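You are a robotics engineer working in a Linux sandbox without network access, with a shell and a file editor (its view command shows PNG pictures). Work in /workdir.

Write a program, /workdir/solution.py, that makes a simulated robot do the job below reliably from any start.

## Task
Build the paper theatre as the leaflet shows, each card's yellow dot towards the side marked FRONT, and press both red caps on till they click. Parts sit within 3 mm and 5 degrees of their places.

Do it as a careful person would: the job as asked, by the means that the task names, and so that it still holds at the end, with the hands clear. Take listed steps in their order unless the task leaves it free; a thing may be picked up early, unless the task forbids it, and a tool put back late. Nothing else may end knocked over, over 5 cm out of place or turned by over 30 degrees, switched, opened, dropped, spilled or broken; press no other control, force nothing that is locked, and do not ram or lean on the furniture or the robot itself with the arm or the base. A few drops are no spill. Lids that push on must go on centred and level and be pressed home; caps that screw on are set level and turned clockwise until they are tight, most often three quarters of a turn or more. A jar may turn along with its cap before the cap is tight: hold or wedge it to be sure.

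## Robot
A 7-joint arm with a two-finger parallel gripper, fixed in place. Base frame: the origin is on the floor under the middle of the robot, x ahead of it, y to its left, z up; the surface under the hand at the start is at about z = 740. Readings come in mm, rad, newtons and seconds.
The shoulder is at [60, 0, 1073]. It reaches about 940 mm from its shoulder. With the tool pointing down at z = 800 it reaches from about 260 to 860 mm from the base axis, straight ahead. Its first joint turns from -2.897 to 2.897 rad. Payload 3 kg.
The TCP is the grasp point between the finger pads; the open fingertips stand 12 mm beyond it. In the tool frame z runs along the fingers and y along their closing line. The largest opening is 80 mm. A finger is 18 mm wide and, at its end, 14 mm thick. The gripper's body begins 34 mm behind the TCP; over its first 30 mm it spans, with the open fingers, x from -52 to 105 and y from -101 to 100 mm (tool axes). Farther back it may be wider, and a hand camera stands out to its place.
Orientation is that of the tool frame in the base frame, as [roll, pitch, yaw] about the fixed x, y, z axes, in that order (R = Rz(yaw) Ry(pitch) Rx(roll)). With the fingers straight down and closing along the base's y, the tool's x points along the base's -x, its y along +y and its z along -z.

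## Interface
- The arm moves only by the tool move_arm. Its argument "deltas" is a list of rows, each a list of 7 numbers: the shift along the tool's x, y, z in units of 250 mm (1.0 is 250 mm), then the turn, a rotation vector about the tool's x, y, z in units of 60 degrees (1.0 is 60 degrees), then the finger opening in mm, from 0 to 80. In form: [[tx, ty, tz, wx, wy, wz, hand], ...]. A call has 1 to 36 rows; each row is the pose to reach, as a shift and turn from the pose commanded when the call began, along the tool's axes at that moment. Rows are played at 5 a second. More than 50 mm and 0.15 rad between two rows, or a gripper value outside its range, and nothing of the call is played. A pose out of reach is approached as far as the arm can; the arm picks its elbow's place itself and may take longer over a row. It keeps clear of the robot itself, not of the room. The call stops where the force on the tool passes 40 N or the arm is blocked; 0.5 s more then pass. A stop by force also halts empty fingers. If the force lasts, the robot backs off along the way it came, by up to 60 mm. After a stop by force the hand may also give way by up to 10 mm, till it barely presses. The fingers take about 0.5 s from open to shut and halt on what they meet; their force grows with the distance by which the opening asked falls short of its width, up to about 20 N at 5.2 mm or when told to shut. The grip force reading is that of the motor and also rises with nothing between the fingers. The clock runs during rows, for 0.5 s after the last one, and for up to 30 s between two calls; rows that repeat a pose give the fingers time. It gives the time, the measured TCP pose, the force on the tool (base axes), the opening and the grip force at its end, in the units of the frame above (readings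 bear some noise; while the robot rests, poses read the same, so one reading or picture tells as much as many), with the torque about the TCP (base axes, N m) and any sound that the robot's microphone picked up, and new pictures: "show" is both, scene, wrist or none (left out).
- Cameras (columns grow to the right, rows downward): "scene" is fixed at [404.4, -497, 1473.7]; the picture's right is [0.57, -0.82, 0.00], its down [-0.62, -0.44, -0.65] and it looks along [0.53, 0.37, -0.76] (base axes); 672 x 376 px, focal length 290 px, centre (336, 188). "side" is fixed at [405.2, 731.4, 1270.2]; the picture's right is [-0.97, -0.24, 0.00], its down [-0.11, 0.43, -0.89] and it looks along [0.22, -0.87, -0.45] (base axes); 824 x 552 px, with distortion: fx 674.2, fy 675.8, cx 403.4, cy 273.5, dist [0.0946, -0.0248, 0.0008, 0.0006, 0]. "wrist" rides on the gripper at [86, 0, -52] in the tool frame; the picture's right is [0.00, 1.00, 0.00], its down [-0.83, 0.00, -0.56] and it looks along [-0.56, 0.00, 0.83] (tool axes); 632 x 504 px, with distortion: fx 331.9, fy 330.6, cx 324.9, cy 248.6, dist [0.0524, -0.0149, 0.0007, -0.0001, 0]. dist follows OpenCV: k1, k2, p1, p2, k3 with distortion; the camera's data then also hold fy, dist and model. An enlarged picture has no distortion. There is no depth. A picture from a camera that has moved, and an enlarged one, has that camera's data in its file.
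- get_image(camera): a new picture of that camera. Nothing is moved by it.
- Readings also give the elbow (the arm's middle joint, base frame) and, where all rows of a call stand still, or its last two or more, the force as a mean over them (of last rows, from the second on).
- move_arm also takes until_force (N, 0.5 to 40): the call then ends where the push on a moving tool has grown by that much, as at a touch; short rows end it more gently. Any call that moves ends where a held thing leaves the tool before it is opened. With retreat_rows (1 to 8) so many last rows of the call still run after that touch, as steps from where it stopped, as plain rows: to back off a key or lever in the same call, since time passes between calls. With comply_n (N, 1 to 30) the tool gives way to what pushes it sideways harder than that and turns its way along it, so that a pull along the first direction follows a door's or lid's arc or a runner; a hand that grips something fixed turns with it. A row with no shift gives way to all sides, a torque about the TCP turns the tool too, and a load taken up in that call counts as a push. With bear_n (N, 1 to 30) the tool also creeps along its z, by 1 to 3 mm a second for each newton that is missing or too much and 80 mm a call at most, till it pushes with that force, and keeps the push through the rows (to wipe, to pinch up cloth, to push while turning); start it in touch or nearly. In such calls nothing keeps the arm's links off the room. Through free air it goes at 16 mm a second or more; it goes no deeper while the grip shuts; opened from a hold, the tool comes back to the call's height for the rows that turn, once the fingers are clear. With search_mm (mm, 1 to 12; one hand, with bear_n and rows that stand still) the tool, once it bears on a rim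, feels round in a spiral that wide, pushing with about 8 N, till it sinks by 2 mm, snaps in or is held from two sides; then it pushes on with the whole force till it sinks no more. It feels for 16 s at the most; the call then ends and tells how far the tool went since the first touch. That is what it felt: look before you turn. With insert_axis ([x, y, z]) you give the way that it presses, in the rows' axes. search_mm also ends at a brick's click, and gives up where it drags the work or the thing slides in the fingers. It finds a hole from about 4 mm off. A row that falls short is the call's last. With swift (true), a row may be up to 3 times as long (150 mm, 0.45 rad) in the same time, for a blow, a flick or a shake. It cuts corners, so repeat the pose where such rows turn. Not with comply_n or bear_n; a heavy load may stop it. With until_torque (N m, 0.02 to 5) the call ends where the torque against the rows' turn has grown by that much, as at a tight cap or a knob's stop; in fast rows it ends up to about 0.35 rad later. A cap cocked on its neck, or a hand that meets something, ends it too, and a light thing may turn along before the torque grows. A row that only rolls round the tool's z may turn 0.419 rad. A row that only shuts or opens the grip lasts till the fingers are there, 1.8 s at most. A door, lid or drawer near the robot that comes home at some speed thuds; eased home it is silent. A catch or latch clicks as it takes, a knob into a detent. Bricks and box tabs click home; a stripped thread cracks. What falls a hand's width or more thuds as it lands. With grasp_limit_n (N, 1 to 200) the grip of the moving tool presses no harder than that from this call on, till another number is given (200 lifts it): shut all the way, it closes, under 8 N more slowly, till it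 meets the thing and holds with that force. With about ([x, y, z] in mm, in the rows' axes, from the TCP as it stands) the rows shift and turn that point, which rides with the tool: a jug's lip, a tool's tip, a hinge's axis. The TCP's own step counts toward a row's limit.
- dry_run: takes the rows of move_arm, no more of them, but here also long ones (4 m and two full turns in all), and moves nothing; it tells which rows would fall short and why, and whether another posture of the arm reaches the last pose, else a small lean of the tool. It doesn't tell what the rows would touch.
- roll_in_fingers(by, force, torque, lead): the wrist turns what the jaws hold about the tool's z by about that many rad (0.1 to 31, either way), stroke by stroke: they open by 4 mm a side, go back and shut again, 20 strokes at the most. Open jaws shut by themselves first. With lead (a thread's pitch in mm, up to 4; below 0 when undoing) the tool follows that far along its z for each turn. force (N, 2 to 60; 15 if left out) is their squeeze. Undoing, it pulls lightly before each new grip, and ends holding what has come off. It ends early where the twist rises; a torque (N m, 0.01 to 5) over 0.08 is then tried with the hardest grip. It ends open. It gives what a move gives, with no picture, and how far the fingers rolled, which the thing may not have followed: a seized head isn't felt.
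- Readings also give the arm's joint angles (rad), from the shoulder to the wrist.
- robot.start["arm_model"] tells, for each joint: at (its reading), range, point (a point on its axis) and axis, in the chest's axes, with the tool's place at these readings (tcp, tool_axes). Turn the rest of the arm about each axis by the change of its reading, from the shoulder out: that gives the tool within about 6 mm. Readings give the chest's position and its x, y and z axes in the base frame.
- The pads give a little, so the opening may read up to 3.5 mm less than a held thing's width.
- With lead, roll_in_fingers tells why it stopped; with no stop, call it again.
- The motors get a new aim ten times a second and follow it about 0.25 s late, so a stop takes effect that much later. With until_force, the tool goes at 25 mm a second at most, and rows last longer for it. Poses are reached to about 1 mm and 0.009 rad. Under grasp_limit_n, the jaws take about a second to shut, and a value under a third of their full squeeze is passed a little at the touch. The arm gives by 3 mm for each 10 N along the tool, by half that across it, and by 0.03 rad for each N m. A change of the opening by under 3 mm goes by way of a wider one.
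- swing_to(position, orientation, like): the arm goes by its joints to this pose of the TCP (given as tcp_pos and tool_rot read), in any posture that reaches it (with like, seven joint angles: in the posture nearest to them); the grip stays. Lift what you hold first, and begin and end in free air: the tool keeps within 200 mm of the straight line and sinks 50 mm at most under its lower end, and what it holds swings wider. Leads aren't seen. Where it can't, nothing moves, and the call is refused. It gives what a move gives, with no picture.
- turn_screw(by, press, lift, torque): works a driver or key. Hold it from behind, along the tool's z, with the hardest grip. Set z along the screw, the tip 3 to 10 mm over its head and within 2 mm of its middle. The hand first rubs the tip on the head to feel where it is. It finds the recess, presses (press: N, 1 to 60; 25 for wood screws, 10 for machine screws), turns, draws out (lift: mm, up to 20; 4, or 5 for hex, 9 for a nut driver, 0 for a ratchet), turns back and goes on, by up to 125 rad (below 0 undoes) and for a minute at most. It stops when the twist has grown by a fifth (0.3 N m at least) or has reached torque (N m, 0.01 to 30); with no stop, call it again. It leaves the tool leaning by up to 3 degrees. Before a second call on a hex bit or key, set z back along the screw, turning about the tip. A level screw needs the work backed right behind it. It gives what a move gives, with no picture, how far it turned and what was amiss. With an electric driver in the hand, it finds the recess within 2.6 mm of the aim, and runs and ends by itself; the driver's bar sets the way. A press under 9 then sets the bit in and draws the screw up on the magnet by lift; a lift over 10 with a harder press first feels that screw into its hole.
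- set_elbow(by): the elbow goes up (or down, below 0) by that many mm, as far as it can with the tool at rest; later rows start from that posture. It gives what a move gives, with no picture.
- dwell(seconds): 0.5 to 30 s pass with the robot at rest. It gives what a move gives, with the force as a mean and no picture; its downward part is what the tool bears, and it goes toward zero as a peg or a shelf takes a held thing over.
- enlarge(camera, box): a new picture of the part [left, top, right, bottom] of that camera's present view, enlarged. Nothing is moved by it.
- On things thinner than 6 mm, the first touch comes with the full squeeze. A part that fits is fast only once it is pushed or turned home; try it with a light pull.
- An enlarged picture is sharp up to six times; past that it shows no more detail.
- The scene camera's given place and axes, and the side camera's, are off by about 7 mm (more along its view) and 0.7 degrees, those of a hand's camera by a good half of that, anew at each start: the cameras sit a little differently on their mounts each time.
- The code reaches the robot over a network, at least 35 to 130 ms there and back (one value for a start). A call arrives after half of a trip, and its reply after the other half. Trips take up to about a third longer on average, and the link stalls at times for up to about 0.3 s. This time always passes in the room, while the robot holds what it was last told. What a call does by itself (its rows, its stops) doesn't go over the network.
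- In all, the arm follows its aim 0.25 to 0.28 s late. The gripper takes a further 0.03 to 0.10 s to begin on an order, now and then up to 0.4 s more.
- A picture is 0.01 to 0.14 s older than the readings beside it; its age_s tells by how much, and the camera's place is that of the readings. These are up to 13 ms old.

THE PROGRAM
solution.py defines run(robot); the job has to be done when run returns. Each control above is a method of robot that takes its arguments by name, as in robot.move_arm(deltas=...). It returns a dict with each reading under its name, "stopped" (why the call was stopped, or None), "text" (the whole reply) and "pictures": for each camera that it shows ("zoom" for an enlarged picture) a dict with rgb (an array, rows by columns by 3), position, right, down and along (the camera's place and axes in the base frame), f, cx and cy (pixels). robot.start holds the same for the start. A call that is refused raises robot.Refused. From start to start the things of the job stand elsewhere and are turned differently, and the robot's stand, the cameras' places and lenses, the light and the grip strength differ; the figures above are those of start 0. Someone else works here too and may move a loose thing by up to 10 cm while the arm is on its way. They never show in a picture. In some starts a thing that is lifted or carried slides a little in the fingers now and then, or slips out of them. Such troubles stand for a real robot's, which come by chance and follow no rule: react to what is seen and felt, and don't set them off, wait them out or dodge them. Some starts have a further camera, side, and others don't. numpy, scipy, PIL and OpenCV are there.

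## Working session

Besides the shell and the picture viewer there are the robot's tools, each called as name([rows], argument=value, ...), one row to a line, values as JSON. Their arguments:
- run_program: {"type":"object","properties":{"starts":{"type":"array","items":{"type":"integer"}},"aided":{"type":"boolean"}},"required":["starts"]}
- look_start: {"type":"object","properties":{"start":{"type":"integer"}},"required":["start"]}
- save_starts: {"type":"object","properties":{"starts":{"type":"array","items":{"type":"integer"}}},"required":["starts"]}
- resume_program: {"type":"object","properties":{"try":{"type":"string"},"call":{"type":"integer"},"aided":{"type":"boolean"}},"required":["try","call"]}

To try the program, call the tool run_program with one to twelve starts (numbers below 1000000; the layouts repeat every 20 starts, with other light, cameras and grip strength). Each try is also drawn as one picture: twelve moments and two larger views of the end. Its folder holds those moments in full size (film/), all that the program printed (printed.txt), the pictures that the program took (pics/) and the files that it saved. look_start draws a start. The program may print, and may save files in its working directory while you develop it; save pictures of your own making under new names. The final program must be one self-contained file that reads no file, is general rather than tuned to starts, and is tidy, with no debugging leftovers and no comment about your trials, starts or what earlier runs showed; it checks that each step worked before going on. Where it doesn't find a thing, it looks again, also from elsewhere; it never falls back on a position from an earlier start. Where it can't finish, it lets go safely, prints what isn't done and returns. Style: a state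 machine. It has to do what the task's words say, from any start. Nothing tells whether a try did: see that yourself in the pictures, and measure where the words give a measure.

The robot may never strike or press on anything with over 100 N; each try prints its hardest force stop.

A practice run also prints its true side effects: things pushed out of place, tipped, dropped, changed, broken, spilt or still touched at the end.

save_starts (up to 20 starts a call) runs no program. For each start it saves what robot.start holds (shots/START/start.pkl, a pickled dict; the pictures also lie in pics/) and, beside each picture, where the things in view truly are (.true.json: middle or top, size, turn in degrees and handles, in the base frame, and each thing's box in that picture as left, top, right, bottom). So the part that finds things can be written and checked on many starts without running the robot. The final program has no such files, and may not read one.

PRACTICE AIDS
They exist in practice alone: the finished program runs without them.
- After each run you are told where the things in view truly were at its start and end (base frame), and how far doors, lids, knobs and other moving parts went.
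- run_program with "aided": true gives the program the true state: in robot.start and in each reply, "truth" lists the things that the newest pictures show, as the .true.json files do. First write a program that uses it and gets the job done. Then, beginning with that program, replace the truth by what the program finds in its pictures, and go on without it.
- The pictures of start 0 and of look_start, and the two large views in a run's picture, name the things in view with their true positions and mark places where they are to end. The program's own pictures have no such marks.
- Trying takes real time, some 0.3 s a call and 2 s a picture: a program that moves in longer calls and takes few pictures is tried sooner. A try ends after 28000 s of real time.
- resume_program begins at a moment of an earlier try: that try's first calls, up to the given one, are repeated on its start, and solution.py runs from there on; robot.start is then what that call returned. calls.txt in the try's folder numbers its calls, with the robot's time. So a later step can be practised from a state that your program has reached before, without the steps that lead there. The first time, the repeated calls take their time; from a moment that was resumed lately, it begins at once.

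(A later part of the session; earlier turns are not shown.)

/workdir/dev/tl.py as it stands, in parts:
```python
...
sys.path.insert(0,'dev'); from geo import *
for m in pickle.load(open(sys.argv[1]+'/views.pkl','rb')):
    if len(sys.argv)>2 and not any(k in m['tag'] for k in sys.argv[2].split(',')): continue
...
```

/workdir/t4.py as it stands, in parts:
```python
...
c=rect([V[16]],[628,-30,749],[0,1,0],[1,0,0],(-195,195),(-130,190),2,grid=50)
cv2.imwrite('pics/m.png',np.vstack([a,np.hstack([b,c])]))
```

run_program(starts=[3,5,6,7,8,9,10,11,12,14,17,19], aided=true)

```text
start 3: the program ran to its end; ended at 263 s after 240 calls; force stops 1, the hardest at 40 N; side effects: none; picture: runs/015_start3/film.png
truly, at the start (base frame, mm): window card middle [294.0, 676.0, 801.0], turned -45.0 degrees; fence card middle [331.0, 522.0, 801.0], turned -45.0 degrees; fir tree card middle [564.0, 288.0, 801.0], turned -45.0 degrees; cottage card middle [624.0, 349.0, 801.0], turned -45.0 degrees; snow hill card middle [235.0, 617.0, 801.0], turned -45.0 degrees; mountain card middle [391.0, 582.0, 801.0], turned -45.0 degrees; cloud card middle [660.0, 193.0, 801.0], turned -45.0 degrees; night sky card middle [720.0, 253.0, 801.0], turned -45.0 degrees; theatre roof middle [714.0, 389.0, 761.0], turned -45.0 degrees; pin cap middle [398.0, 688.0, 759.0], turned 135.0 degrees; pin cap middle [438.0, 665.0, 759.0], turned -161.0 degrees
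truly, at the end (base frame, mm): window card middle [388.0, 406.0, 773.0], turned -130.0 degrees; fence card middle [404.0, 400.0, 764.0], turned -172.0 degrees; fir tree card middle [488.0, 444.0, 815.0], turned -45.0 degrees; cottage card middle [496.0, 453.0, 815.0], turned -45.0 degrees; snow hill card middle [505.0, 463.0, 815.0], turned -45.0 degrees; mountain card middle [514.0, 472.0, 815.0], turned -45.0 degrees; cloud card middle [524.0, 481.0, 815.0], turned -45.0 degrees; night sky card middle [533.0, 489.0, 815.0], turned -45.0 degrees; theatre roof middle [501.0, 458.0, 881.0], turned -45.0 degrees; pin cap middle [458.0, 502.0, 887.0], turned 134.0 degrees; pin cap middle [544.0, 415.0, 886.0], turned -161.0 degrees; theatre case middle [501.0, 458.0, 817.0], turned -45.0 degrees; paper theatre board middle [522.0, 479.0, 751.0], turned -45.0 degrees; paper theatre leaflet middle [714.0, 631.0, 873.0], turned -46.0 degrees

start 5: the program ran to its end; ended at 270 s after 241 calls; force stops 0; side effects: none; picture: runs/015_start5/film.png
truly, at the start (base frame, mm): window card middle [636.0, 170.0, 801.0], turned -90.0 degrees; fence card middle [553.0, 35.0, 801.0], turned -90.0 degrees; fir tree card middle [553.0, -295.0, 801.0], turned -90.0 degrees; cottage card middle [638.0, -295.0, 801.0], turned -90.0 degrees; snow hill card middle [553.0, 170.0, 801.0], turned -90.0 degrees; mountain card middle [638.0, 35.0, 801.0], turned -90.0 degrees; cloud card middle [553.0, -430.0, 801.0], turned -90.0 degrees; night sky card middle [638.0, -430.0, 801.0], turned -90.0 degrees; theatre roof middle [730.0, -330.0, 761.0], turned -90.0 degrees; pin cap middle [732.0, 103.0, 759.0], turned 75.0 degrees; pin cap middle [718.0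, 40.0, 759.0], turned 90.0 degrees; theatre case middle [628.0, -130.0, 817.0], turned -90.0 degrees; paper theatre board middle [658.0, -130.0, 751.0], turned -90.0 degrees
truly, at the end (base frame, mm): window card middle [583.0, -131.0, 815.0], turned -90.0 degrees; fence card middle [596.0, -131.0, 815.0], turned -90.0 degrees; fir tree card middle [609.0, -131.0, 815.0], turned -90.0 degrees; cottage card middle [622.0, -131.0, 815.0], turned -90.0 degrees; snow hill card middle [635.0, -131.0, 815.0], turned -90.0 degrees; mountain card middle [648.0, -131.0, 815.0], turned -90.0 degrees; cloud card middle [661.0, -131.0, 815.0], turned -90.0 degrees; night sky card middle [674.0, -131.0, 815.0], turned -90.0 degrees; theatre roof middle [620.0, -131.0, 896.0], turned -92.0 degrees; pin cap middle [621.0, -70.0, 901.0], turned 73.0 degrees; pin cap middle [621.0, -192.0, 901.0], turned 90.0 degrees; theatre case middle [629.0, -131.0, 817.0], turned -90.0 degrees; paper theatre board middle [658.0, -130.0, 751.0], turned -90.0 degrees; paper theatre leaflet middle [912.0, -114.0, 873.0], turned -91.0 degrees

start 6: the program ran to its end; ended at 271 s after 230 calls; force stops 0; side effects: none; picture: runs/015_start6/film.png
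truly, at the start (base frame, mm): window card middle [636.0, 120.0, 801.0], turned -90.0 degrees; fence card middle [553.0, -15.0, 801.0], turned -90.0 degrees; fir tree card middle [553.0, -345.0, 801.0], turned -90.0 degrees; cottage card middle [638.0, -345.0, 801.0], turned -90.0 degrees; snow hill card middle [553.0, 120.0, 801.0], turned -90.0 degrees; mountain card middle [638.0, -15.0, 801.0], turned -90.0 degrees; cloud card middle [553.0, -480.0, 801.0], turned -90.0 degrees; night sky card middle [638.0, -480.0, 801.0], turned -90.0 degrees; theatre roof middle [721.0, -350.0, 761.0], turned -90.0 degrees; pin cap middle [718.0, 55.0, 759.0], turned 90.0 degrees; pin cap middle [718.0, -10.0, 759.0], turned 90.0 degrees
truly, at the end (base frame, mm): window card middle [583.0, -180.0, 815.0], turned -90.0 degrees; fence card middle [595.0, -180.0, 815.0], turned -90.0 degrees; fir tree card middle [609.0, -180.0, 815.0], turned -90.0 degrees; cottage card middle [622.0, -180.0, 815.0], turned -90.0 degrees; snow hill card middle [634.0, -180.0, 815.0], turned -90.0 degrees; mountain card middle [647.0, -180.0, 815.0], turned -90.0 degrees; cloud card middle [661.0, -181.0, 815.0], turned -90.0 degrees; night sky card middle [674.0, -181.0, 815.0], turned -90.0 degrees; theatre roof middle [629.0, -181.0, 881.0], turned -90.0 degrees; pin cap middle [629.0, -119.0, 886.0], turned 90.0 degrees; pin cap middle [628.0, -241.0, 886.0], turned 90.0 degrees; theatre case middle [628.0, -180.0, 817.0], turned -90.0 degrees; paper theatre board middle [658.0, -180.0, 751.0], turned -90.0 degrees; paper theatre leaflet middle [907.0, -182.0, 873.0], turned -88.0 degrees

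start 7: the program ran to its end; ended at 244 s after 248 calls; force stops 5, the hardest at 50 N; side effects: none; picture: runs/015_start7/film.png
truly, at the start (base frame, mm): window card middle [330.0, 641.0, 801.0], turned -45.0 degrees; fence card middle [366.0, 486.0, 801.0], turned -45.0 degrees; fir tree card middle [600.0, 253.0, 801.0], turned -45.0 degrees; cottage card middle [660.0, 313.0, 801.0], turned -45.0 degrees; snow hill card middle [271.0, 582.0, 801.0], turned -45.0 degrees; mountain card middle [426.0, 547.0, 801.0], turned -45.0 degrees; cloud card middle [695.0, 158.0, 801.0], turned -45.0 degrees; night sky card middle [755.0, 218.0, 801.0], turned -45.0 degrees; theatre roof middle [750.0, 354.0, 761.0], turned -45.0 degrees; pin cap middle [433.0, 653.0, 759.0], turned 135.0 degrees; pin cap middle [451.0, 608.0, 759.0], turned -67.0 degrees
truly, at the end (base frame, mm): window card middle [323.0, 408.0, 748.0], turned -171.0 degrees; fence card middle [400.0, 350.0, 748.0], turned 40.0 degrees; fir tree card middle [430.0, 434.0, 818.0], turned 158.0 degrees; cottage card middle [679.0, 288.0, 758.0], turned -135.0 degrees; snow hill card middle [509.0, 435.0, 815.0], turned -45.0 degrees; mountain card middle [518.0, 445.0, 815.0], turned -45.0 degrees; cloud card middle [535.0, 465.0, 878.0], turned -91.0 degrees; night sky card middle [537.0, 463.0, 815.0], turned -45.0 degrees; theatre roof middle [496.0, 420.0, 897.0], turned -42.0 degrees; pin cap middle [491.0, 460.0, 859.0], turned -36.0 degrees; pin cap middle [539.0, 395.0, 902.0], turned -68.0 degrees; theatre case middle [505.0, 431.0, 817.0], turned -45.0 degrees; paper theatre board middle [527.0, 452.0, 751.0], turned -45.0 degrees; paper theatre leaflet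 middle [765.0, 614.0, 873.0], turned -48.0 degrees

start 8: the program ran to its end; ended at 273 s after 236 calls; force stops 0; side effects: none; picture: runs/015_start8/film.png
truly, at the start (base frame, mm): window card middle [330.0, 641.0, 801.0], turned -45.0 degrees; fence card middle [366.0, 486.0, 801.0], turned -45.0 degrees; fir tree card middle [600.0, 253.0, 801.0], turned -45.0 degrees; cottage card middle [660.0, 313.0, 801.0], turned -45.0 degrees; snow hill card middle [271.0, 582.0, 801.0], turned -45.0 degrees; mountain card middle [426.0, 547.0, 801.0], turned -45.0 degrees; cloud card middle [695.0, 158.0, 801.0], turned -45.0 degrees; night sky card middle [755.0, 218.0, 801.0], turned -45.0 degrees; theatre roof middle [750.0, 354.0, 761.0], turned -45.0 degrees; pin cap middle [433.0, 653.0, 759.0], turned 135.0 degrees; pin cap middle [479.0, 607.0, 759.0], turned 135.0 degrees; theatre case middle [536.0, 423.0, 817.0], turned -45.0 degrees; paper theatre board middle [557.0, 444.0, 751.0], turned -45.0 degrees
truly, at the end (base frame, mm): window card middle [504.0, 389.0, 815.0], turned -45.0 degrees; fence card middle [513.0, 399.0, 815.0], turned -45.0 degrees; fir tree card middle [523.0, 408.0, 815.0], turned -45.0 degrees; cottage card middle [531.0, 417.0, 815.0], turned -45.0 degrees; snow hill card middle [541.0, 426.0, 815.0], turned -45.0 degrees; mountain card middle [550.0, 435.0, 815.0], turned -45.0 degrees; cloud card middle [559.0, 444.0, 815.0], turned -45.0 degrees; night sky card middle [568.0, 454.0, 815.0], turned -45.0 degrees; theatre roof middle [537.0, 422.0, 881.0], turned -45.0 degrees; pin cap middle [493.0, 465.0, 886.0], turned 135.0 degrees; pin cap middle [579.0, 379.0, 886.0], turned 134.0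 degrees; theatre case middle [536.0, 422.0, 817.0], turned -45.0 degrees; paper theatre board middle [557.0, 444.0, 751.0], turned -45.0 degrees; paper theatre leaflet middle [740.0, 630.0, 873.0], turned -48.0 degrees

start 9: the program ran to its end; ended at 274 s after 236 calls; force stops 0; side effects: none; picture: runs/015_start9/film.png
truly, at the start (base frame, mm): window card middle [330.0, 641.0, 801.0], turned -45.0 degrees; fence card middle [366.0, 486.0, 801.0], turned -45.0 degrees; fir tree card middle [600.0, 253.0, 801.0], turned -45.0 degrees; cottage card middle [660.0, 313.0, 801.0], turned -45.0 degrees; snow hill card middle [271.0, 582.0, 801.0], turned -45.0 degrees; mountain card middle [426.0, 547.0, 801.0], turned -45.0 degrees; cloud card middle [695.0, 158.0, 801.0], turned -45.0 degrees; night sky card middle [755.0, 218.0, 801.0], turned -45.0 degrees; theatre roof middle [750.0, 354.0, 761.0], turned -45.0 degrees; pin cap middle [433.0, 653.0, 759.0], turned 135.0 degrees; pin cap middle [479.0, 607.0, 759.0], turned 135.0 degrees; theatre case middle [536.0, 423.0, 817.0], turned -45.0 degrees
truly, at the end (base frame, mm): window card middle [505.0, 389.0, 815.0], turned -45.0 degrees; fence card middle [514.0, 399.0, 815.0], turned -45.0 degrees; fir tree card middle [523.0, 408.0, 815.0], turned -45.0 degrees; cottage card middle [532.0, 417.0, 815.0], turned -45.0 degrees; snow hill card middle [542.0, 427.0, 815.0], turned -45.0 degrees; mountain card middle [550.0, 435.0, 815.0], turned -45.0 degrees; cloud card middle [560.0, 445.0, 815.0], turned -45.0 degrees; night sky card middle [569.0, 454.0, 815.0], turned -45.0 degrees; theatre roof middle [536.0, 422.0, 881.0], turned -45.0 degrees; pin cap middle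 [494.0, 465.0, 887.0], turned 124.0 degrees; pin cap middle [579.0, 379.0, 886.0], turned 135.0 degrees; theatre case middle [536.0, 422.0, 817.0], turned -45.0 degrees; paper theatre board middle [557.0, 444.0, 751.0], turned -45.0 degrees; paper theatre leaflet middle [731.0, 657.0, 873.0], turned -45.0 degrees

start 10: the program ran to its end; ended at 251 s after 228 calls; force stops 2, the hardest at 40 N; side effects: none; picture: runs/015_start10/film.png
truly, at the start (base frame, mm): window card middle [636.0, 270.0, 801.0], turned -90.0 degrees; fence card middle [553.0, 135.0, 801.0], turned -90.0 degrees; fir tree card middle [553.0, -195.0, 801.0], turned -90.0 degrees; cottage card middle [638.0, -195.0, 801.0], turned -90.0 degrees; snow hill card middle [553.0, 270.0, 801.0], turned -90.0 degrees; mountain card middle [638.0, 135.0, 801.0], turned -90.0 degrees; cloud card middle [553.0, -330.0, 801.0], turned -90.0 degrees; night sky card middle [638.0, -330.0, 801.0], turned -90.0 degrees; theatre roof middle [730.0, -230.0, 761.0], turned -90.0 degrees; pin cap middle [718.0, 205.0, 759.0], turned 90.0 degrees; pin cap middle [723.0, 154.0, 759.0], turned 96.0 degrees; theatre case middle [628.0, -30.0, 817.0], turned -90.0 degrees; paper theatre board middle [658.0, -30.0, 751.0], turned -90.0 degrees
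truly, at the end (base frame, mm): window card middle [582.0, -30.0, 815.0], turned -90.0 degrees; fence card middle [595.0, -30.0, 815.0], turned -90.0 degrees; fir tree card middle [608.0, -29.0, 815.0], turned -90.0 degrees; cottage card middle [621.0, -29.0, 815.0], turned -90.0 degrees; snow hill card middle [634.0, -29.0, 815.0], turned -90.0 degrees; mountain card middle [647.0, -30.0, 815.0], turned -90.0 degrees; cloud card middle [660.0, -30.0, 815.0], turned -90.0 degrees; night sky card middle [673.0, -29.0, 815.0], turned -90.0 degrees; theatre roof middle [776.0, -55.0, 761.0], turned -89.0 degrees; pin cap middle [817.0, 33.0, 749.0], turned -92.0 degrees; pin cap middle [723.0, 154.0, 759.0], turned 96.0 degrees; theatre case middle [628.0, -30.0, 817.0], turned -90.0 degrees; paper theatre board middle [658.0, -30.0, 751.0], turned -90.0 degrees; paper theatre leaflet middle [930.0, -55.0, 873.0], turned -94.0 degrees

start 11: the program ran to its end; ended at 249 s after 247 calls; force stops 1, the hardest at 48 N; side effects: none; picture: runs/015_start11/film.png
truly, at the start (base frame, mm): window card middle [636.0, 220.0, 801.0], turned -90.0 degrees; fence card middle [553.0, 85.0, 801.0], turned -90.0 degrees; fir tree card middle [553.0, -245.0, 801.0], turned -90.0 degrees; cottage card middle [638.0, -245.0, 801.0], turned -90.0 degrees; snow hill card middle [553.0, 220.0, 801.0], turned -90.0 degrees; mountain card middle [638.0, 85.0, 801.0], turned -90.0 degrees; cloud card middle [553.0, -380.0, 801.0], turned -90.0 degrees; night sky card middle [638.0, -380.0, 801.0], turned -90.0 degrees; theatre roof middle [730.0, -280.0, 761.0], turned -90.0 degrees; pin cap middle [712.0, 166.0, 759.0], turned -119.0 degrees; pin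 cap middle [718.0, 90.0, 759.0], turned 90.0 degrees
truly, at the end (base frame, mm): window card middle [553.0, -29.0, 906.0], turned -127.0 degrees; fence card middle [555.0, -33.0, 891.0], turned -132.0 degrees; fir tree card middle [583.0, -38.0, 894.0], turned -105.0 degrees; cottage card middle [589.0, -37.0, 899.0], turned -97.0 degrees; snow hill card middle [606.0, -51.0, 819.0], turned -105.0 degrees; mountain card middle [618.0, -54.0, 819.0], turned -105.0 degrees; cloud card middle [631.0, -58.0, 819.0], turned -105.0 degrees; night sky card middle [643.0, -61.0, 819.0], turned -105.0 degrees; theatre roof middle [722.0, -101.0, 766.0], turned -92.0 degrees; pin cap middle [606.0, -19.0, 858.0], turned -169.0 degrees; pin cap middle [602.0, -108.0, 888.0], turned 91.0 degrees; theatre case middle [600.0, -50.0, 822.0], turned -105.0 degrees; paper theatre board middle [644.0, -43.0, 751.0], turned -90.0 degrees; paper theatre leaflet middle [920.0, -138.0, 873.0], turned -90.0 degrees

start 12: the program ran to its end; ended at 258 s after 232 calls; force stops 1, the hardest at 40 N; side effects: none; picture: runs/015_start12/film.png
truly, at the start (base frame, mm): window card middle [294.0, 676.0, 801.0], turned -45.0 degrees; fence card middle [331.0, 522.0, 801.0], turned -45.0 degrees; fir tree card middle [564.0, 288.0, 801.0], turned -45.0 degrees; cottage card middle [624.0, 349.0, 801.0], turned -45.0 degrees; snow hill card middle [235.0, 617.0, 801.0], turned -45.0 degrees; mountain card middle [391.0, 582.0, 801.0], turned -45.0 degrees; cloud card middle [660.0, 193.0, 801.0], turned -45.0 degrees; night sky card middle [720.0, 253.0, 801.0], turned -45.0 degrees; theatre roof middle [714.0, 389.0, 761.0], turned -45.0 degrees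; pin cap middle [413.0, 675.0, 759.0], turned -31.0 degrees; pin cap middle [444.0, 642.0, 759.0], turned 135.0 degrees
truly, at the end (base frame, mm): window card middle [469.0, 424.0, 815.0], turned -45.0 degrees; fence card middle [478.0, 433.0, 815.0], turned -45.0 degrees; fir tree card middle [488.0, 442.0, 815.0], turned -45.0 degrees; cottage card middle [496.0, 452.0, 815.0], turned -45.0 degrees; snow hill card middle [506.0, 461.0, 815.0], turned -45.0 degrees; mountain card middle [515.0, 470.0, 815.0], turned -45.0 degrees; cloud card middle [524.0, 479.0, 815.0], turned -45.0 degrees; night sky card middle [533.0, 489.0, 815.0], turned -45.0 degrees; theatre roof middle [501.0, 458.0, 881.0], turned -45.0 degrees; pin cap middle [458.0, 500.0, 886.0], turned -30.0 degrees; pin cap middle [544.0, 414.0, 886.0], turned 135.0 degrees; theatre case middle [501.0, 457.0, 817.0], turned -45.0 degrees; paper theatre board middle [522.0, 478.0, 751.0], turned -45.0 degrees; paper theatre leaflet middle [740.0, 627.0, 873.0], turned -50.0 degrees

start 14: the program ran to its end; ended at 275 s after 239 calls; force stops 1, the hardest at 40 N; side effects: none; picture: runs/015_start14/film.png
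truly, at the start (base frame, mm): window card middle [436.0, 605.0, 801.0], turned -45.0 degrees; fence card middle [472.0, 451.0, 801.0], turned -45.0 degrees; fir tree card middle [706.0, 218.0, 801.0], turned -45.0 degrees; cottage card middle [766.0, 278.0, 801.0], turned -45.0 degrees; snow hill card middle [377.0, 547.0, 801.0], turned -45.0 degrees; mountain card middle [532.0, 511.0, 801.0], turned -45.0 degrees; cloud card middle [801.0, 122.0, 801.0], turned -45.0 degrees; night sky card middle [861.0, 182.0, 801.0], turned -45.0 degrees; theatre roof middle [856.0, 318.0, 761.0], turned -45.0 degrees; pin cap middle [556.0, 614.0, 759.0], turned 171.0 degrees; pin cap middle [585.0, 571.0, 759.0], turned 135.0 degrees; theatre case middle [642.0, 387.0, 817.0], turned -45.0 degrees; paper theatre board middle [663.0, 409.0, 751.0], turned -45.0 degrees
truly, at the end (base frame, mm): window card middle [613.0, 350.0, 815.0], turned -45.0 degrees; fence card middle [622.0, 359.0, 815.0], turned -45.0 degrees; fir tree card middle [632.0, 368.0, 815.0], turned -45.0 degrees; cottage card middle [641.0, 377.0, 815.0], turned -45.0 degrees; snow hill card middle [650.0, 386.0, 815.0], turned -45.0 degrees; mountain card middle [659.0, 395.0, 815.0], turned -45.0 degrees; cloud card middle [669.0, 405.0, 815.0], turned -45.0 degrees; night sky card middle [678.0, 414.0, 815.0], turned -45.0 degrees; theatre roof middle [646.0, 382.0, 881.0], turned -45.0 degrees; pin cap middle [602.0, 425.0, 886.0], turned 170.0 degrees; pin cap middle [689.0, 339.0, 886.0], turned 135.0 degrees; theatre case middle [645.0, 382.0, 817.0], turned -45.0 degrees; paper theatre board middle [666.0, 404.0, 751.0], turned -45.0 degrees; paper theatre leaflet middle [879.0, 570.0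, 873.0], turned -47.0 degrees

start 17: the program ran to its end; ended at 252 s after 215 calls; force stops 0; side effects: none; picture: runs/015_start17/film.png
truly, at the start (base frame, mm): window card middle [294.0, 747.0, 801.0], turned -45.0 degrees; fence card middle [331.0, 593.0, 801.0], turned -45.0 degrees; fir tree card middle [564.0, 359.0, 801.0], turned -45.0 degrees; cottage card middle [624.0, 419.0, 801.0], turned -45.0 degrees; snow hill card middle [235.0, 688.0, 801.0], turned -45.0 degrees; mountain card middle [391.0, 653.0, 801.0], turned -45.0 degrees; cloud card middle [660.0, 264.0, 801.0], turned -45.0 degrees; night sky card middle [720.0, 324.0, 801.0], turned -45.0 degrees; theatre roof middle [714.0, 460.0, 761.0], turned -45.0 degrees; pin cap middle [398.0, 759.0, 759.0], turned 135.0 degrees; pin cap middle [462.0, 721.0, 759.0], turned 1.0 degrees; theatre case middle [501.0, 529.0, 817.0], turned -45.0 degrees; paper theatre board middle [522.0, 550.0, 751.0], turned -45.0 degrees
truly, at the end (base frame, mm): window card middle [470.0, 496.0, 815.0], turned -45.0 degrees; fence card middle [478.0, 506.0, 815.0], turned -45.0 degrees; fir tree card middle [487.0, 515.0, 815.0], turned -45.0 degrees; cottage card middle [497.0, 524.0, 815.0], turned -45.0 degrees; snow hill card middle [506.0, 533.0, 815.0], turned -45.0 degrees; mountain card middle [516.0, 542.0, 815.0], turned -45.0 degrees; cloud card middle [524.0, 551.0, 815.0], turned -45.0 degrees; night sky card middle [534.0, 561.0, 815.0], turned -45.0 degrees; theatre roof middle [501.0, 529.0, 881.0], turned -45.0 degrees; pin cap middle [398.0, 759.0, 759.0], turned 135.0 degrees; pin cap middle [462.0, 721.0, 759.0], turned 1.0 degrees; theatre case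 middle [501.0, 529.0, 817.0], turned -45.0 degrees; paper theatre board middle [522.0, 550.0, 751.0], turned -45.0 degrees; paper theatre leaflet middle [670.0, 770.0, 873.0], turned -50.0 degrees

start 19: the program ran to its end; ended at 273 s after 233 calls; force stops 0; side effects: none; picture: runs/015_start19/film.png
truly, at the start (base frame, mm): window card middle [636.0, 120.0, 801.0], turned -90.0 degrees; fence card middle [553.0, -15.0, 801.0], turned -90.0 degrees; fir tree card middle [553.0, -345.0, 801.0], turned -90.0 degrees; cottage card middle [638.0, -345.0, 801.0], turned -90.0 degrees; snow hill card middle [553.0, 120.0, 801.0], turned -90.0 degrees; mountain card middle [638.0, -15.0, 801.0], turned -90.0 degrees; cloud card middle [553.0, -480.0, 801.0], turned -90.0 degrees; night sky card middle [638.0, -480.0, 801.0], turned -90.0 degrees; theatre roof middle [730.0, -380.0, 761.0], turned -90.0 degrees; pin cap middle [718.0, 55.0, 759.0], turned 90.0 degrees; pin cap middle [718.0, -10.0, 759.0], turned 90.0 degrees; theatre case middle [628.0, -180.0, 817.0], turned -90.0 degrees
truly, at the end (base frame, mm): window card middle [582.0, -181.0, 815.0], turned -90.0 degrees; fence card middle [595.0, -181.0, 815.0], turned -90.0 degrees; fir tree card middle [608.0, -180.0, 815.0], turned -90.0 degrees; cottage card middle [621.0, -180.0, 815.0], turned -90.0 degrees; snow hill card middle [634.0, -180.0, 815.0], turned -90.0 degrees; mountain card middle [647.0, -180.0, 815.0], turned -90.0 degrees; cloud card middle [660.0, -180.0, 815.0], turned -90.0 degrees; night sky card middle [673.0, -180.0, 815.0], turned -90.0 degrees; theatre roof middle [628.0, -180.0, 881.0], turned -90.0 degrees; pin cap middle [628.0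, -120.0, 886.0], turned 90.0 degrees; pin cap middle [628.0, -241.0, 886.0], turned 91.0 degrees; theatre case middle [628.0, -180.0, 817.0], turned -90.0 degrees; paper theatre board middle [658.0, -180.0, 751.0], turned -90.0 degrees; paper theatre leaflet middle [915.0, -156.0, 873.0], turned -91.0 degrees
```

```bash
cd /workdir && for s in 3 5 6 7 8 9 10 11 12 14 17 19; do echo "#### $s"; grep -E "LOST|CORR|NO |thud|stopped in row [0-9]*: [^t]|40 N|blocked|==" runs/015_start$s/log.txt | cut -c1-200 | awk '/^==/{h=$2;next}{print h": "$0}' | head -9; done
```

```text
#### 3
fir:   CORR [ 0. -0. -3.]
fence:   CORR [ 0. -4. -5.]
window:   CORR [0. 0. 3.]
roof: go [  1.1   1.7 161. ] err [ 1.1  1.7 -1. ] gap 47.0 F [-0.1, 0.6, -0.5] t 206.6  ['heard: thud']
cap:   CORR [0.  1.2 0. ]
cap: go [100.6 189.1  18.4] err [-1.2 -1.3  2.4] gap 40.1 F [0.2, 0.1, -0.2] t 245.0 stopped in row 3: the force on the tool passed its limit at 40 N (the readings are from af 
cap:   CORR [2.1 0.  0. ]
#### 5
#### 6
#### 7
night:   CORR [ 0.  -2.6 -4. ]
cloud:   CORR [-0.  0. -6.]
cottage: go [ -1.6  25.8 250.1] err [ 4.9 -1.2 22.1] gap 2.0 F [0.9, -1.1, 3.6] t 112.5 stopped in row 1: the force on the tool passed its limit at 40 N (the readings are from af 
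cottage:   CORR [  5.  -23.1  53. ]
window:   CORR [0. 0. 3.]
roof:   CORR [ 6.3 -5.4  0. ]
cap:   CORR [ 12.7 -27.1   0. ]
cap:   CORR [ 15.6 -28.1   0. ]
#### 8
cap:   CORR [0.  1.2 0. ]
#### 9
night:   CORR [-0.  -1.9  0. ]
cottage:   CORR [-0.   2.4  0. ]
#### 10
cap: go [185.4  61.   19. ] err [-0.6  0.  13. ] gap 40.2 F [0.3, -0.1, 1.8] t 242.2 stopped in row 3: the force on the tool passed its limit at 40 N (the readings are from af 
cap: go [191.1  60.4  20.7] err [0. 0. 0.] gap 0.0 F [-0.7, -1.2, 3.2] t 244.1 stopped in row 2: the force on the tool passed its limit at 40 N (the readings are from af 
cap:   LOST cap
#### 11
snow:   CORR [ 0.  2. -0.]
cottage:   CORR [ -0. -23.  31.]
fence:   CORR [-0.  2.  0.]
window:   CORR [2.5 0.  0. ]
cap:   CORR [ 30. -26.   0.]
cap:   CORR [ 26. -32.   0.]
#### 12
snow:   CORR [-0.   2.4  0. ]
cap: go [ 90.2 216.8  19.3] err [0. 0. 0.] gap 16.5 F [0.6, 0.2, 1.3] t 221.1 stopped in row 1: the force on the tool passed its limit at 40 N (the readings are from af 
cap:   CORR [1.4 1.2 0. ]
cap:   CORR [1.4 1.6 0. ]
#### 14
roof: go [ 102.8 -199.7   21.1] err [0. 0. 0.] gap 47.7 F [-1.3, -0.3, -0.2] t 211.2 stopped in row 1: the force on the tool passed its limit at 40 N (the readings are from af 
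cap:   CORR [2.1 6.2 0. ]
cap:   CORR [0.  6.6 0. ]
#### 17
cap:   LOST cap
cap:   LOST cap
#### 19
```

```bash
cd /workdir && f(){ echo "#### $1 $2"; sed -n "/== $2/,/== $3/p" runs/015_start$1/log.txt | grep -vE "MOVED|CAP at" | sed 's/stopped in row \([0-9]*\): the force on the tool/STOP\1/' | cut -c1-150 | head -$4; }; f 3 fence roof 42; f 7 cloud mountain 22; f 11 cottage fir 14; f 10 roof cap 20
```

```text
#### 3 fence
== fence
  plan -1 0
go [-76.1 138.5 230.8] err [-1.1  0.5 -1.2] gap 24.4 F [0.3, 0.2, -0.1] t 159.7  
go [-75.1 138.2 130.6] err [-0.1  0.2  0.6] gap 24.4 F [-0.2, -0.5, 1.1] t 160.9  
go [-74.3 138.1 101. ] err [ 0.7  0.1 -1. ] gap 24.4 F [0.2, 0.7, 0.7] t 162.0  
go [-75.6 137.7 101.9] err [-0.6 -0.3 -0.1] gap 24.4 F [-1.0, -0.2, 1.1] t 162.8  
go [-75.6 137.7 101.9] err [0. 0. 0.] gap 1.6 F [-0.7, 0.3, 0.8] t 164.1  
  INHAND fence [27.3  0.4 49.9] at [-75. 165.  52.] yaw -0.0 tilt 0 [749.0, 853.0]
go [-74.2 138.5 125.3] err [0.8 0.5 0.3] gap 1.6 F [0.9, 0.1, 0.1] t 165.5  
go [-76.  137.7 236.8] err [-1.  -0.3 -0.2] gap 1.6 F [0.5, 0.4, -0.3] t 166.7  
  INHAND fence [27.3 -0.2 49.8] at [-76.4 165.  187. ] yaw -0.0 tilt 0 [884.0, 988.0]
go [-32.9 -27.8 251.4] err [-0.4 -0.8  0.4] gap 1.6 F [-0.1, 0.2, -0.5] t 168.3  
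go [-32.6 -27.6 226.5] err [-0.1 -0.6 -1.5] gap 1.3 F [-0.7, 0.8, 0.4] t 169.3  
go [-31.4 -26.3 228.7] err [1.1 0.7 0.7] gap 1.3 F [0.1, 0.0, -0.9] t 170.1  
  INHAND fence [22.6 -0.3 55.6] at [-31.9  -4.  173. ] yaw 1.0 tilt 6 [865.0, 980.0]
  CORR [ 0. -4. -5.]
go [-33.3 -23.5 232.7] err [-0.8 -0.5 -0.3] gap 1.3 F [-0.4, 0.2, 0.0] t 171.1  
go [-31.8 -22.9 222. ] err [7.00e-01 1.00e-01 1.05e+02] gap 1.3 F [-0.1, 0.1, 1.0] t 172.5 STOP2 changed by as much as was asked; the commanded pos 
go [-31.8 -22.9 222. ] err [0. 0. 0.] gap 16.6 F [0.2, -0.8, -0.4] t 173.9  
go [-33.8 -22.4 272.3] err [-2.1  0.5  0.3] gap 16.6 F [0.9, 0.4, -1.3] t 174.9  
  INHAND fence [ 26.6 -11.7 131.4] at [-46.    4.5 141. ] yaw -16.0 tilt 42 [824.0, 955.0]
== window
  plan -1 0
go [  8.2 326.  230.5] err [ 0.5 -1.  -1.5] gap 24.4 F [-0.1, -0.3, -0.7] t 177.5  
go [  8.1 327.1 131.7] err [0.4 0.1 1.7] gap 24.4 F [0.3, 0.6, -0.7] t 178.8  
go [  6.  327.1 101.7] err [ 0.   0.  -0.3] gap 24.4 F [-1.2, 0.2, 0.9] t 179.9  
go [  6.8 327.  102.5] err [ 0.8 -0.1  0.5] gap 24.4 F [-0.7, -0.1, -0.7] t 180.7  
go [  7.2 326.9 102.5] err [0. 0. 0.] gap 1.4 F [0.9, 1.4, 0.4] t 182.1  
  INHAND window [-27.7   0.7  50.5] at [  8.4 299.4  52. ] yaw -0.0 tilt 2 [749.0, 853.0]
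go [  4.6 327.8 124. ] err [-1.4  0.7 -1. ] gap 1.4 F [-0.2, -1.1, 0.1] t 183.3  
go [  4.9 327.2 237.9] err [-1.1  0.2  0.9] gap 1.4 F [0.6, -0.6, -0.8] t 184.5  
  INHAND window [-27.1  -0.1  50. ] at [  4.9 300.1 188. ] yaw -0.0 tilt 0 [884.0, 989.0]
go [-43.3  27.8 248.4] err [ 2.2  0.8 -2.6] gap 1.4 F [-0.5, -0.4, -0.6] t 186.8  
go [-45.5  28.3 231.6] err [-0.   1.3  3.6] gap 1.4 F [-0.8, 1.6, 6.3] t 187.8  
go [-44.9  27.8 231.5] err [0.6 0.8 3.5] gap 1.4 F [-2.5, 4.0, 10.6] t 188.6  
  INHAND window [-27.5   0.1  50.5] at [-44.6   0.2 181. ] yaw -0.0 tilt 0 [878.0, 982.0]
  CORR [0. 0. 3.]
go [-44.4  27.6 229.5] err [1.1 0.6 4.5] gap 1.4 F [-4.7, 4.5, 21.4] t 189.4  
go [-44.2  27.8 229.4] err [  1.3   0.8 120.4] gap 1.4 F [-1.1, -0.6, 3.4] t 190.5 STOP2 changed by as much as was asked; the commanded pos 
go [-43.5  27.5 228.6] err [0. 0. 0.] gap 15.6 F [1.1, -0.1, 0.1] t 191.7  
go [-43.7  26.4 280.3] err [-0.2 -1.1  1.7] gap 15.6 F [-0.5, -0.6, 0.5] t 192.6  
  INHAND window [-23.6   0.5 118.3] at [-43.2   3.1 162. ] yaw -0.0 tilt 7 [853.0, 969.0]
#### 7 cloud
== cloud
  plan -1 0
go [ -74.3 -270.4  232.5] err [0.  2.1 0.5] gap 24.0 F [-0.4, 0.7, 1.0] t 48.4  
go [ -76.4 -274.4  128.6] err [-2.1 -1.8 -1.4] gap 24.0 F [-0.5, 0.0, -0.7] t 49.7  
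go [ -73.2 -271.6  102.6] err [1.1 1.  0.6] gap 24.0 F [-0.9, -0.3, 0.7] t 50.7  
go [ -73.9 -272.1  101.7] err [ 0.4  0.4 -0.3] gap 24.0 F [0.5, -0.6, -0.5] t 51.5  
go [ -74.  -272.4  101.9] err [0. 0. 0.] gap 1.9 F [0.1, -0.6, -0.2] t 52.9  
  INHAND cloud [-27.6   0.4  50. ] at [ -73.6 -300.3   52. ] yaw -0.0 tilt 0 [749.0, 853.0]
go [ -72.9 -272.1  126.2] err [1.3 0.5 1.2] gap 1.4 F [-0.3, 0.2, 0.4] t 54.1  
go [ -75.6 -273.1  238.3] err [-1.3 -0.5  1.3] gap 1.4 F [-1.0, 0.2, -0.3] t 55.3  
  INHAND cloud [-25.9   0.6  54.3] at [ -75.  -298.9  184. ] yaw -0.0 tilt 3 [879.0, 988.0]
go [ 30.4  28.2 242.8] err [-2.1  1.2 -8.2] gap 1.5 F [-0.3, 0.6, -0.8] t 57.5  
go [ 33.2  26.1 229.5] err [ 0.7 -0.9  1.5] gap 1.4 F [-0.4, 0.5, 0.4] t 58.3  
go [ 33.   26.2 229.2] err [ 0.5 -0.8  1.2] gap 1.4 F [-1.3, -0.1, 0.2] t 59.1  
  INHAND cloud [-25.1  -0.6  57.2] at [ 32.5   1.  172. ] yaw -0.0 tilt 4 [865.0, 976.0]
  CORR [-0.  0. -6.]
go [ 32.9  26.3 234.5] err [ 0.4 -0.7  0.5] gap 1.4 F [0.3, 0.1, 0.6] t 59.9  
go [ 32.6  26.9 226.1] err [ 1.000e-01 -1.000e-01  1.081e+02] gap 1.4 F [-0.2, -0.9, -0.3] t 61.2 STOP2 changed by as much as was asked; the commanded
go [ 32.5  26.8 226.1] err [0. 0. 0.] gap 15.2 F [-0.5, -0.1, 0.7] t 62.4  
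go [ 34.5  26.8 276. ] err [ 2.  -0.  -0.1] gap 15.2 F [-0.8, 0.9, 0.1] t 63.5  
  INHAND cloud [-31.5  -2.1 132. ] at [ 32.5  -4.7 144. ] yaw 1.0 tilt 31 [820.0, 966.0]
== mountain
#### 11 cottage
== cottage
  plan 1 0
go [  10.9 -139.4  231.8] err [ 0.9 -1.4 -0.2] gap 24.0 F [0.4, 0.1, 0.8] t 110.1  
go [   7.7 -137.5  128.5] err [-2.3  0.5 -1.5] gap 24.0 F [0.0, -0.8, 1.2] t 111.3  
go [  11.  -137.9  102.1] err [1.  0.1 0.1] gap 24.0 F [0.4, 0.2, 0.2] t 112.3  
go [  10.5 -139.   102.3] err [ 0.5 -1.   0.3] gap 24.0 F [-1.1, -0.8, -0.1] t 113.0  
go [  10.1 -138.9  102.2] err [0. 0. 0.] gap 1.7 F [0.5, 0.6, 0.3] t 114.4  
  INHAND cottage [26.2  0.2 50.1] at [  10. -165.   52.] yaw 0.0 tilt 0 [749.0, 853.0]
go [  10.3 -137.7  125.2] err [0.3 0.3 0.2] gap 1.7 F [-0.2, -0.4, 0.2] t 115.6  
go [   8.8 -137.2  238. ] err [-1.2  0.8  1. ] gap 1.7 F [0.3, 0.5, 0.3] t 116.8  
  INHAND cottage [26.4 -0.4 50.2] at [   9. -164.  188.] yaw 0.0 tilt 1 [885.0, 990.0]
go [ -1.8  24.7 262.6] err [ 4.7 -2.3 11.6] gap 1.9 F [4.6, -6.5, 20.8] t 118.4  
go [ -1.   23.6 261.7] err [ 5.5 -3.4 33.7] gap 1.8 F [1.9, -0.6, -1.8] t 119.4 STOP3 passed its limit at 48 N (the readings are from af 
go [ -8.1  27.7 229. ] err [-1.6  0.7  1. ] gap 1.8 F [0.8, 0.5, 0.0] t 120.3  
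#### 10 roof
== roof
go [  59.7 -199.7  221.9] err [-0.3  0.3  1.9] gap 70.6 F [-0.9, -0.1, 0.6] t 197.2  
  plan 0 0
go [ 101.5 -199.7  179.2] err [-0.5  0.3 -0.8] gap 70.6 F [-0.3, -0.3, 1.1] t 198.2  
go [ 102.4 -199.3   80.5] err [0.4 0.7 0.5] gap 70.6 F [-0.1, 0.3, 0.1] t 199.4  
go [ 102.3 -201.    19.7] err [ 0.3 -1.  -0.3] gap 70.6 F [0.2, 0.7, 0.3] t 200.8  
go [ 101.5 -200.8   19.5] err [-0.5 -0.8 -0.5] gap 70.6 F [-0.1, -0.7, -0.1] t 201.8  
go [ 101.7 -200.4   19.3] err [0. 0. 0.] gap 47.0 F [0.1, 0.6, 1.1] t 203.1  
  INHAND roof [-0.3  0.4  7.3] at [ 102. -200.   12.] yaw 0.0 tilt 0 [749.0, 773.0]
go [  99.  -197.3  180.1] err [-3.   2.7  0.1] gap 47.0 F [0.2, -0.8, -1.5] t 204.8  
  INHAND roof [-0.  -0.7  7.1] at [  99. -198.  173.] yaw 0.0 tilt 0 [910.0, 934.0]
go [  1.1  -1.9 182.2] err [ 1.1 -1.9  2.2] gap 47.0 F [0.8, -0.8, -0.4] t 206.6  
go [1.000e-01 1.300e+00 1.628e+02] err [0.1 1.3 0.8] gap 47.0 F [2.9, 0.0, 0.6] t 207.4  
go [-1.00e-01 -5.00e-01  1.61e+02] err [-0.1 -0.5 -1. ] gap 47.0 F [1.6, 0.0, 0.2] t 208.2  
  INHAND roof [-0.1  0.5  7. ] at [  0.   0. 154.] yaw 0.0 tilt 1 [890.0, 915.0]
go [  0.7  -0.5 160.3] err [ 0.7 -0.5 25.3] gap 47.0 F [1.6, 1.0, 0.7] t 209.3 STOP3 changed by as much as was asked; the commanded pos 
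go [  0.2  -1.7 160.2] err [0. 0. 0.] gap 70.5 F [0.7, -0.1, 0.5] t 210.5  
go [ -3.2  -2.1 230.4] err [-3.4 -0.4  0.2] gap 70.5 F [0.6, 0.3, -1.1] t 211.4  
  INHAND roof [-44.2   0.8  93.4] at [ 41.  -1. 137.] yaw 3.0 tilt 17 [857.0, 916.0]
== cap
```

```bash
cd /workdir && f(){ echo "#### $1 $2"; sed -n "/== $2/,/== $3/p" runs/015_start$1/log.txt | grep -vE "MOVED|CAP at" | sed 's/stopped in row \([0-9]*\): the force on the tool/STOP\1/' | cut -c1-130 | sed -n "$4p"; }; f 10 window roof 12,20; f 5 roof cap 8,18; f 14 roof cap 2,9; f 12 cap zzz 2,9;  f 3 cap zzz 26,40; cat > dev/ld.py <<'E'
import pickle,cv2,numpy as np,glob
def load(run):
    ms=pickle.load(open(run+'/views.pkl','rb'))
    return ms
def rgb(m): return np.ascontiguousarray(cv2.imdecode(m['png'],1)[:,:,::-1])
def picture(m): return dict(m,rgb=rgb(m))
def sheet(ims,cols,out='pics/m.png',sc=1,flip=True,labels=None):
    o=[]
    for i,im in enumerate(ims):
        im=im[:,:,::-1] if im.ndim==3 else cv2.cvtColor(im,cv2.COLOR_GRAY2BGR)
        im=np.ascontiguousarray(im[::-1,::-1] if flip else im)
        if sc!=1: im=cv2.resize(im,None,fx=sc,fy=sc,interpolation=cv2.INTER_AREA if sc<1 else cv2.INTER_CUBIC)
        if labels: cv2.putText(im,str(labels[i]),(4,14),0,0.5,(0,255,255),1)
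        o.append(im)
    h=max(i.shape[0] for i in o);w=max(i.shape[1] for i in o)
    o=[cv2.copyMakeBorder(i,0,h-i.shape[0],0,w-i.shape[1],0) for i in o]
    while len(o)%cols: o.append(np.zeros_like(o[0]))
    cv2.imwrite(out,np.vstack([np.hstack(o[r:r+cols]) for r in range(0,len(o),cols)]))
E
python - <<'E'
import sys; sys.path.insert(0,'dev'); from ld import *
ms=load('runs/015_start12'); sel=[m for t in ('cal','roof_pre','roof_grip','cap_pre','cap_grip','night_grip') for m in [[m for m in ms if m['tag']==t][0]]]
sheet([rgb(m)[230:] for m in sel],2,labels=[f"{m['tag']} {m['gap']}" for m in sel],sc=1.1)
E
```

```text
#### 10 window
go [-43.5  25.7 252.1] err [ 2.  -1.3  1.1] gap 2.0 F [-0.1, 0.1, -0.6] t 187.1  
go [-45.5  27.2 228.2] err [0.  0.2 0.2] gap 2.0 F [0.7, -0.5, 0.0] t 188.8  
go [-45.6  27.2 228.2] err [-0.1  0.2  0.2] gap 2.0 F [0.1, -0.4, -0.2] t 189.6  
  INHAND window [-25.9   0.3  52.3] at [-45.   1. 176.] yaw 0.0 tilt 1 [872.0, 978.0]
go [-44.7  26.3 219.7] err [  0.8  -0.7 107.7] gap 2.0 F [0.1, -0.2, 0.5] t 191.0 STOP2 changed by as much as was asked; the comma
go [-44.8  26.2 219.7] err [0. 0. 0.] gap 15.7 F [-0.5, 0.8, 0.7] t 192.2  
go [-44.7  26.2 269.2] err [ 0.1  0.  -0.5] gap 15.7 F [-0.1, 0.0, -0.4] t 193.1  
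  INHAND window [-29.4  -1.4 117.1] at [-45.  -3. 152.] yaw 0.0 tilt 5 [845.0, 958.0]
== roof
#### 5 roof
go [ 101.8 -200.5   19.3] err [0. 0. 0.] gap 47.3 F [0.9, -0.7, 1.2] t 208.7  
  INHAND roof [-0.2  0.5  7.3] at [ 102. -200.   12.] yaw 0.0 tilt 0 [749.0, 773.0]
go [ 101.  -198.   180.2] err [-1.   2.   0.2] gap 47.3 F [0.0, -0.3, -0.6] t 210.4  
  INHAND roof [-0.  -0.   7.2] at [ 101. -198.  173.] yaw 0.0 tilt 0 [910.0, 935.0]
go [  1.1  -1.1 180. ] err [ 1.1 -1.1  0. ] gap 47.3 F [0.1, -1.1, -0.7] t 212.3  
go [  1.9  -0.2 161. ] err [ 1.9 -0.2 -1. ] gap 47.3 F [-0.5, -0.8, -0.3] t 213.2  
go [ -0.8   0.3 162.9] err [-0.8  0.3  0.9] gap 47.3 F [0.0, -0.8, 0.5] t 214.0  
  INHAND roof [ 0.2 -0.3  6.9] at [ -1.   0. 156.] yaw 0.0 tilt 0 [892.0, 917.0]
go [ -2.5   0.8 156. ] err [-2.5  0.8 21. ] gap 47.3 F [-1.0, 0.3, 0.7] t 215.4 STOP3 changed by as much as was asked; the command
go [ -2.6   0.8 156.1] err [0. 0. 0.] gap 70.5 F [-0.2, -0.6, 0.4] t 216.6  
go [ -2.5  -1.  223.9] err [ 0.1 -1.8 -2.2] gap 70.5 F [-0.9, 0.4, -0.2] t 217.6  
#### 14 roof
go [  14.3 -178.3  219.8] err [-0.1  1.1 -0.2] gap 69.8 F [-0.7, 0.2, 1.0] t 200.1  
  plan 180 32
go [  30.4 -193.   201.4] err [-72.1   7.6  21.4] gap 69.8 F [0.2, 0.1, -1.4] t 203.8  
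go [ 103.  -201.8   80.7] err [ 0.6 -1.3  0.7] gap 69.8 F [0.1, 0.0, 0.3] t 207.9  
go [ 104.3 -202.3   21.4] err [ 1.8 -1.7  1.4] gap 69.7 F [-0.7, -0.1, 1.0] t 209.7  
go [ 103.  -200.6   21.1] err [ 0.6 -0.   1.1] gap 70.0 F [2.4, -0.1, 7.3] t 210.4  
go [ 102.8 -199.7   21.1] err [0. 0. 0.] gap 47.7 F [-1.3, -0.3, -0.2] t 211.2 STOP1 passed its limit at 40 N (the readings are fr
  INHAND roof [-5.1 -0.5  7.5] at [ 102.5 -199.2   12. ] yaw -0.0 tilt 0 [749.0, 773.0]
#### 12 cap
go [ 60.3 200.1 200.9] err [0.3 0.1 0.9] gap 40.0 F [0.2, 0.9, 0.3] t 216.1  
  plan 0 0
go [ 90.6 213.9 184.6] err [ 0.1 -0.6 -1.4] gap 40.0 F [-0.3, 0.3, -0.5] t 217.1  
go [ 90.6 213.8  66.4] err [ 0.1 -0.7  0.4] gap 40.0 F [1.1, 0.6, 1.9] t 218.3  
go [ 89.7 215.4  19.2] err [-0.8  0.9  3.2] gap 40.0 F [-0.9, -0.8, 2.5] t 219.5  
go [ 90.  215.3  19.2] err [-0.4  0.8  3.2] gap 40.0 F [-1.8, -3.3, 9.5] t 220.2  
go [ 90.2 216.8  19.3] err [0. 0. 0.] gap 16.5 F [0.6, 0.2, 1.3] t 221.1 STOP1 passed its limit at 40 N (the readings are from af 
  INHAND cap [-0.3  0.6  9.3] at [ 90.5 217.3  10. ] yaw 15.0 tilt 0 [749.0, 769.0]
#### 3 cap
go [ -0.4  60.6 142.9] err [0.1 0.1 1.2] gap 17.1 F [-1.0, -1.2, 2.2] t 233.5  
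go [1.000e-01 6.090e+01 1.429e+02] err [0.5 0.4 1.5] gap 17.1 F [-2.6, -3.4, 5.8] t 234.3  
go [1.000e-01 6.090e+01 1.429e+02] err [0.  0.  1.5] gap 17.1 F [-1.5, -3.1, 6.8] t 235.1  
go [ -0.   60.9 143.1] err [0. 0. 0.] gap 40.1 F [0.2, 0.7, 0.0] t 236.7  
go [ -0.9  60.5 197.6] err [-0.8 -0.4 -5.5] gap 40.1 F [-0.5, 0.0, -0.1] t 237.8  
  INHAND cap [-1.6  0.7 59.6] at [  0.7  61.1 138. ] yaw 179.0 tilt 0 [876.0, 897.0]
== cap
go [ 61.3 200.3 201.1] err [1.3 0.3 1.1] gap 40.1 F [-0.5, -0.1, 0.1] t 240.3  
  plan 0 0
go [100.9 190.1 187.1] err [-0.9 -0.4  1.1] gap 40.1 F [0.8, 0.6, 0.2] t 241.3  
go [102.3 191.1  65.5] err [ 0.5  0.6 -0.5] gap 40.1 F [0.1, -0.3, 0.6] t 243.5  
go [100.6 189.1  18.4] err [-1.2 -1.3  2.4] gap 40.1 F [0.2, 0.1, -0.2] t 245.0 STOP3 passed its limit at 40 N (the readings are f
go [101.5 190.5  16.3] err [-0.3 -0.   0.3] gap 40.1 F [0.7, -1.0, 0.2] t 245.8  
go [101.5 190.5  16.4] err [0. 0. 0.] gap 16.5 F [-0.9, 0.4, -0.7] t 247.2  
  INHAND cap [-0.3  0.   5.4] at [101.8 190.5  11. ] yaw -117.0 tilt 0 [749.0, 770.0]
```

View /workdir/pics/m.png

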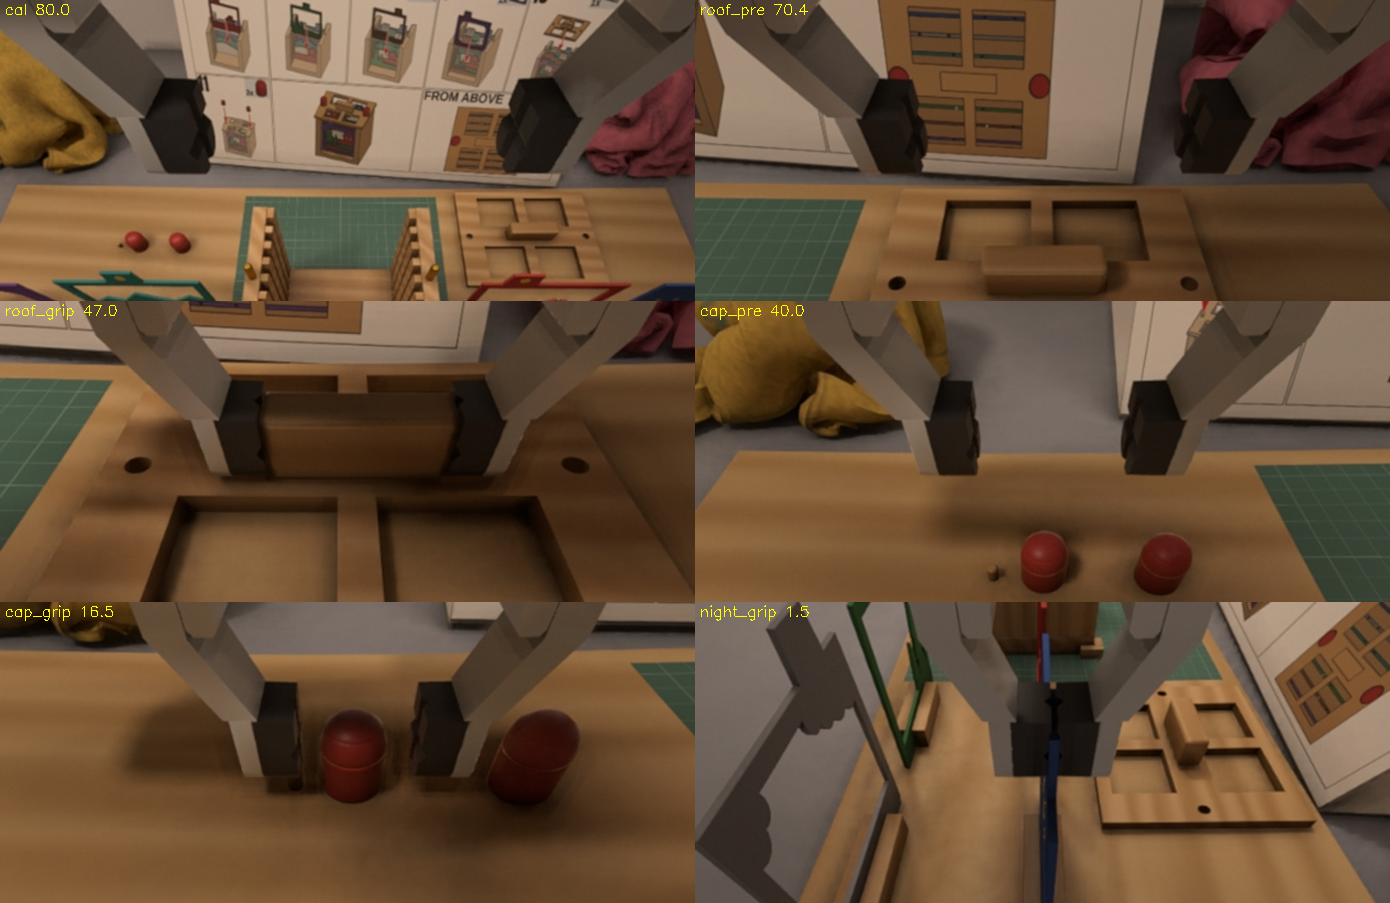

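```bash
cd /workdir
python - <<'E'
import sys; sys.path.insert(0,'dev'); from ld import *
ims=[];lab=[]
for run,tags in (('015_start3',['night','cloud','mountain','snow','cottage','fir','fence','window']),('015_start7',['night','cloud']),('015_start10',['snow','cottage','fence','window'])):
    ms=load('runs/'+run)
    for t in tags:
        m=[m for m in ms if m['tag']==t+'_hov'][0]; c=int(m['cx'])
        ims.append(cv2.resize(rgb(m)[:,c-25:c+25],None,fx=2.2,fy=2,interpolation=cv2.INTER_CUBIC)); lab.append(run[9:]+t)
sheet(ims,14,labels=lab)
E
```

```text
(no output)
```

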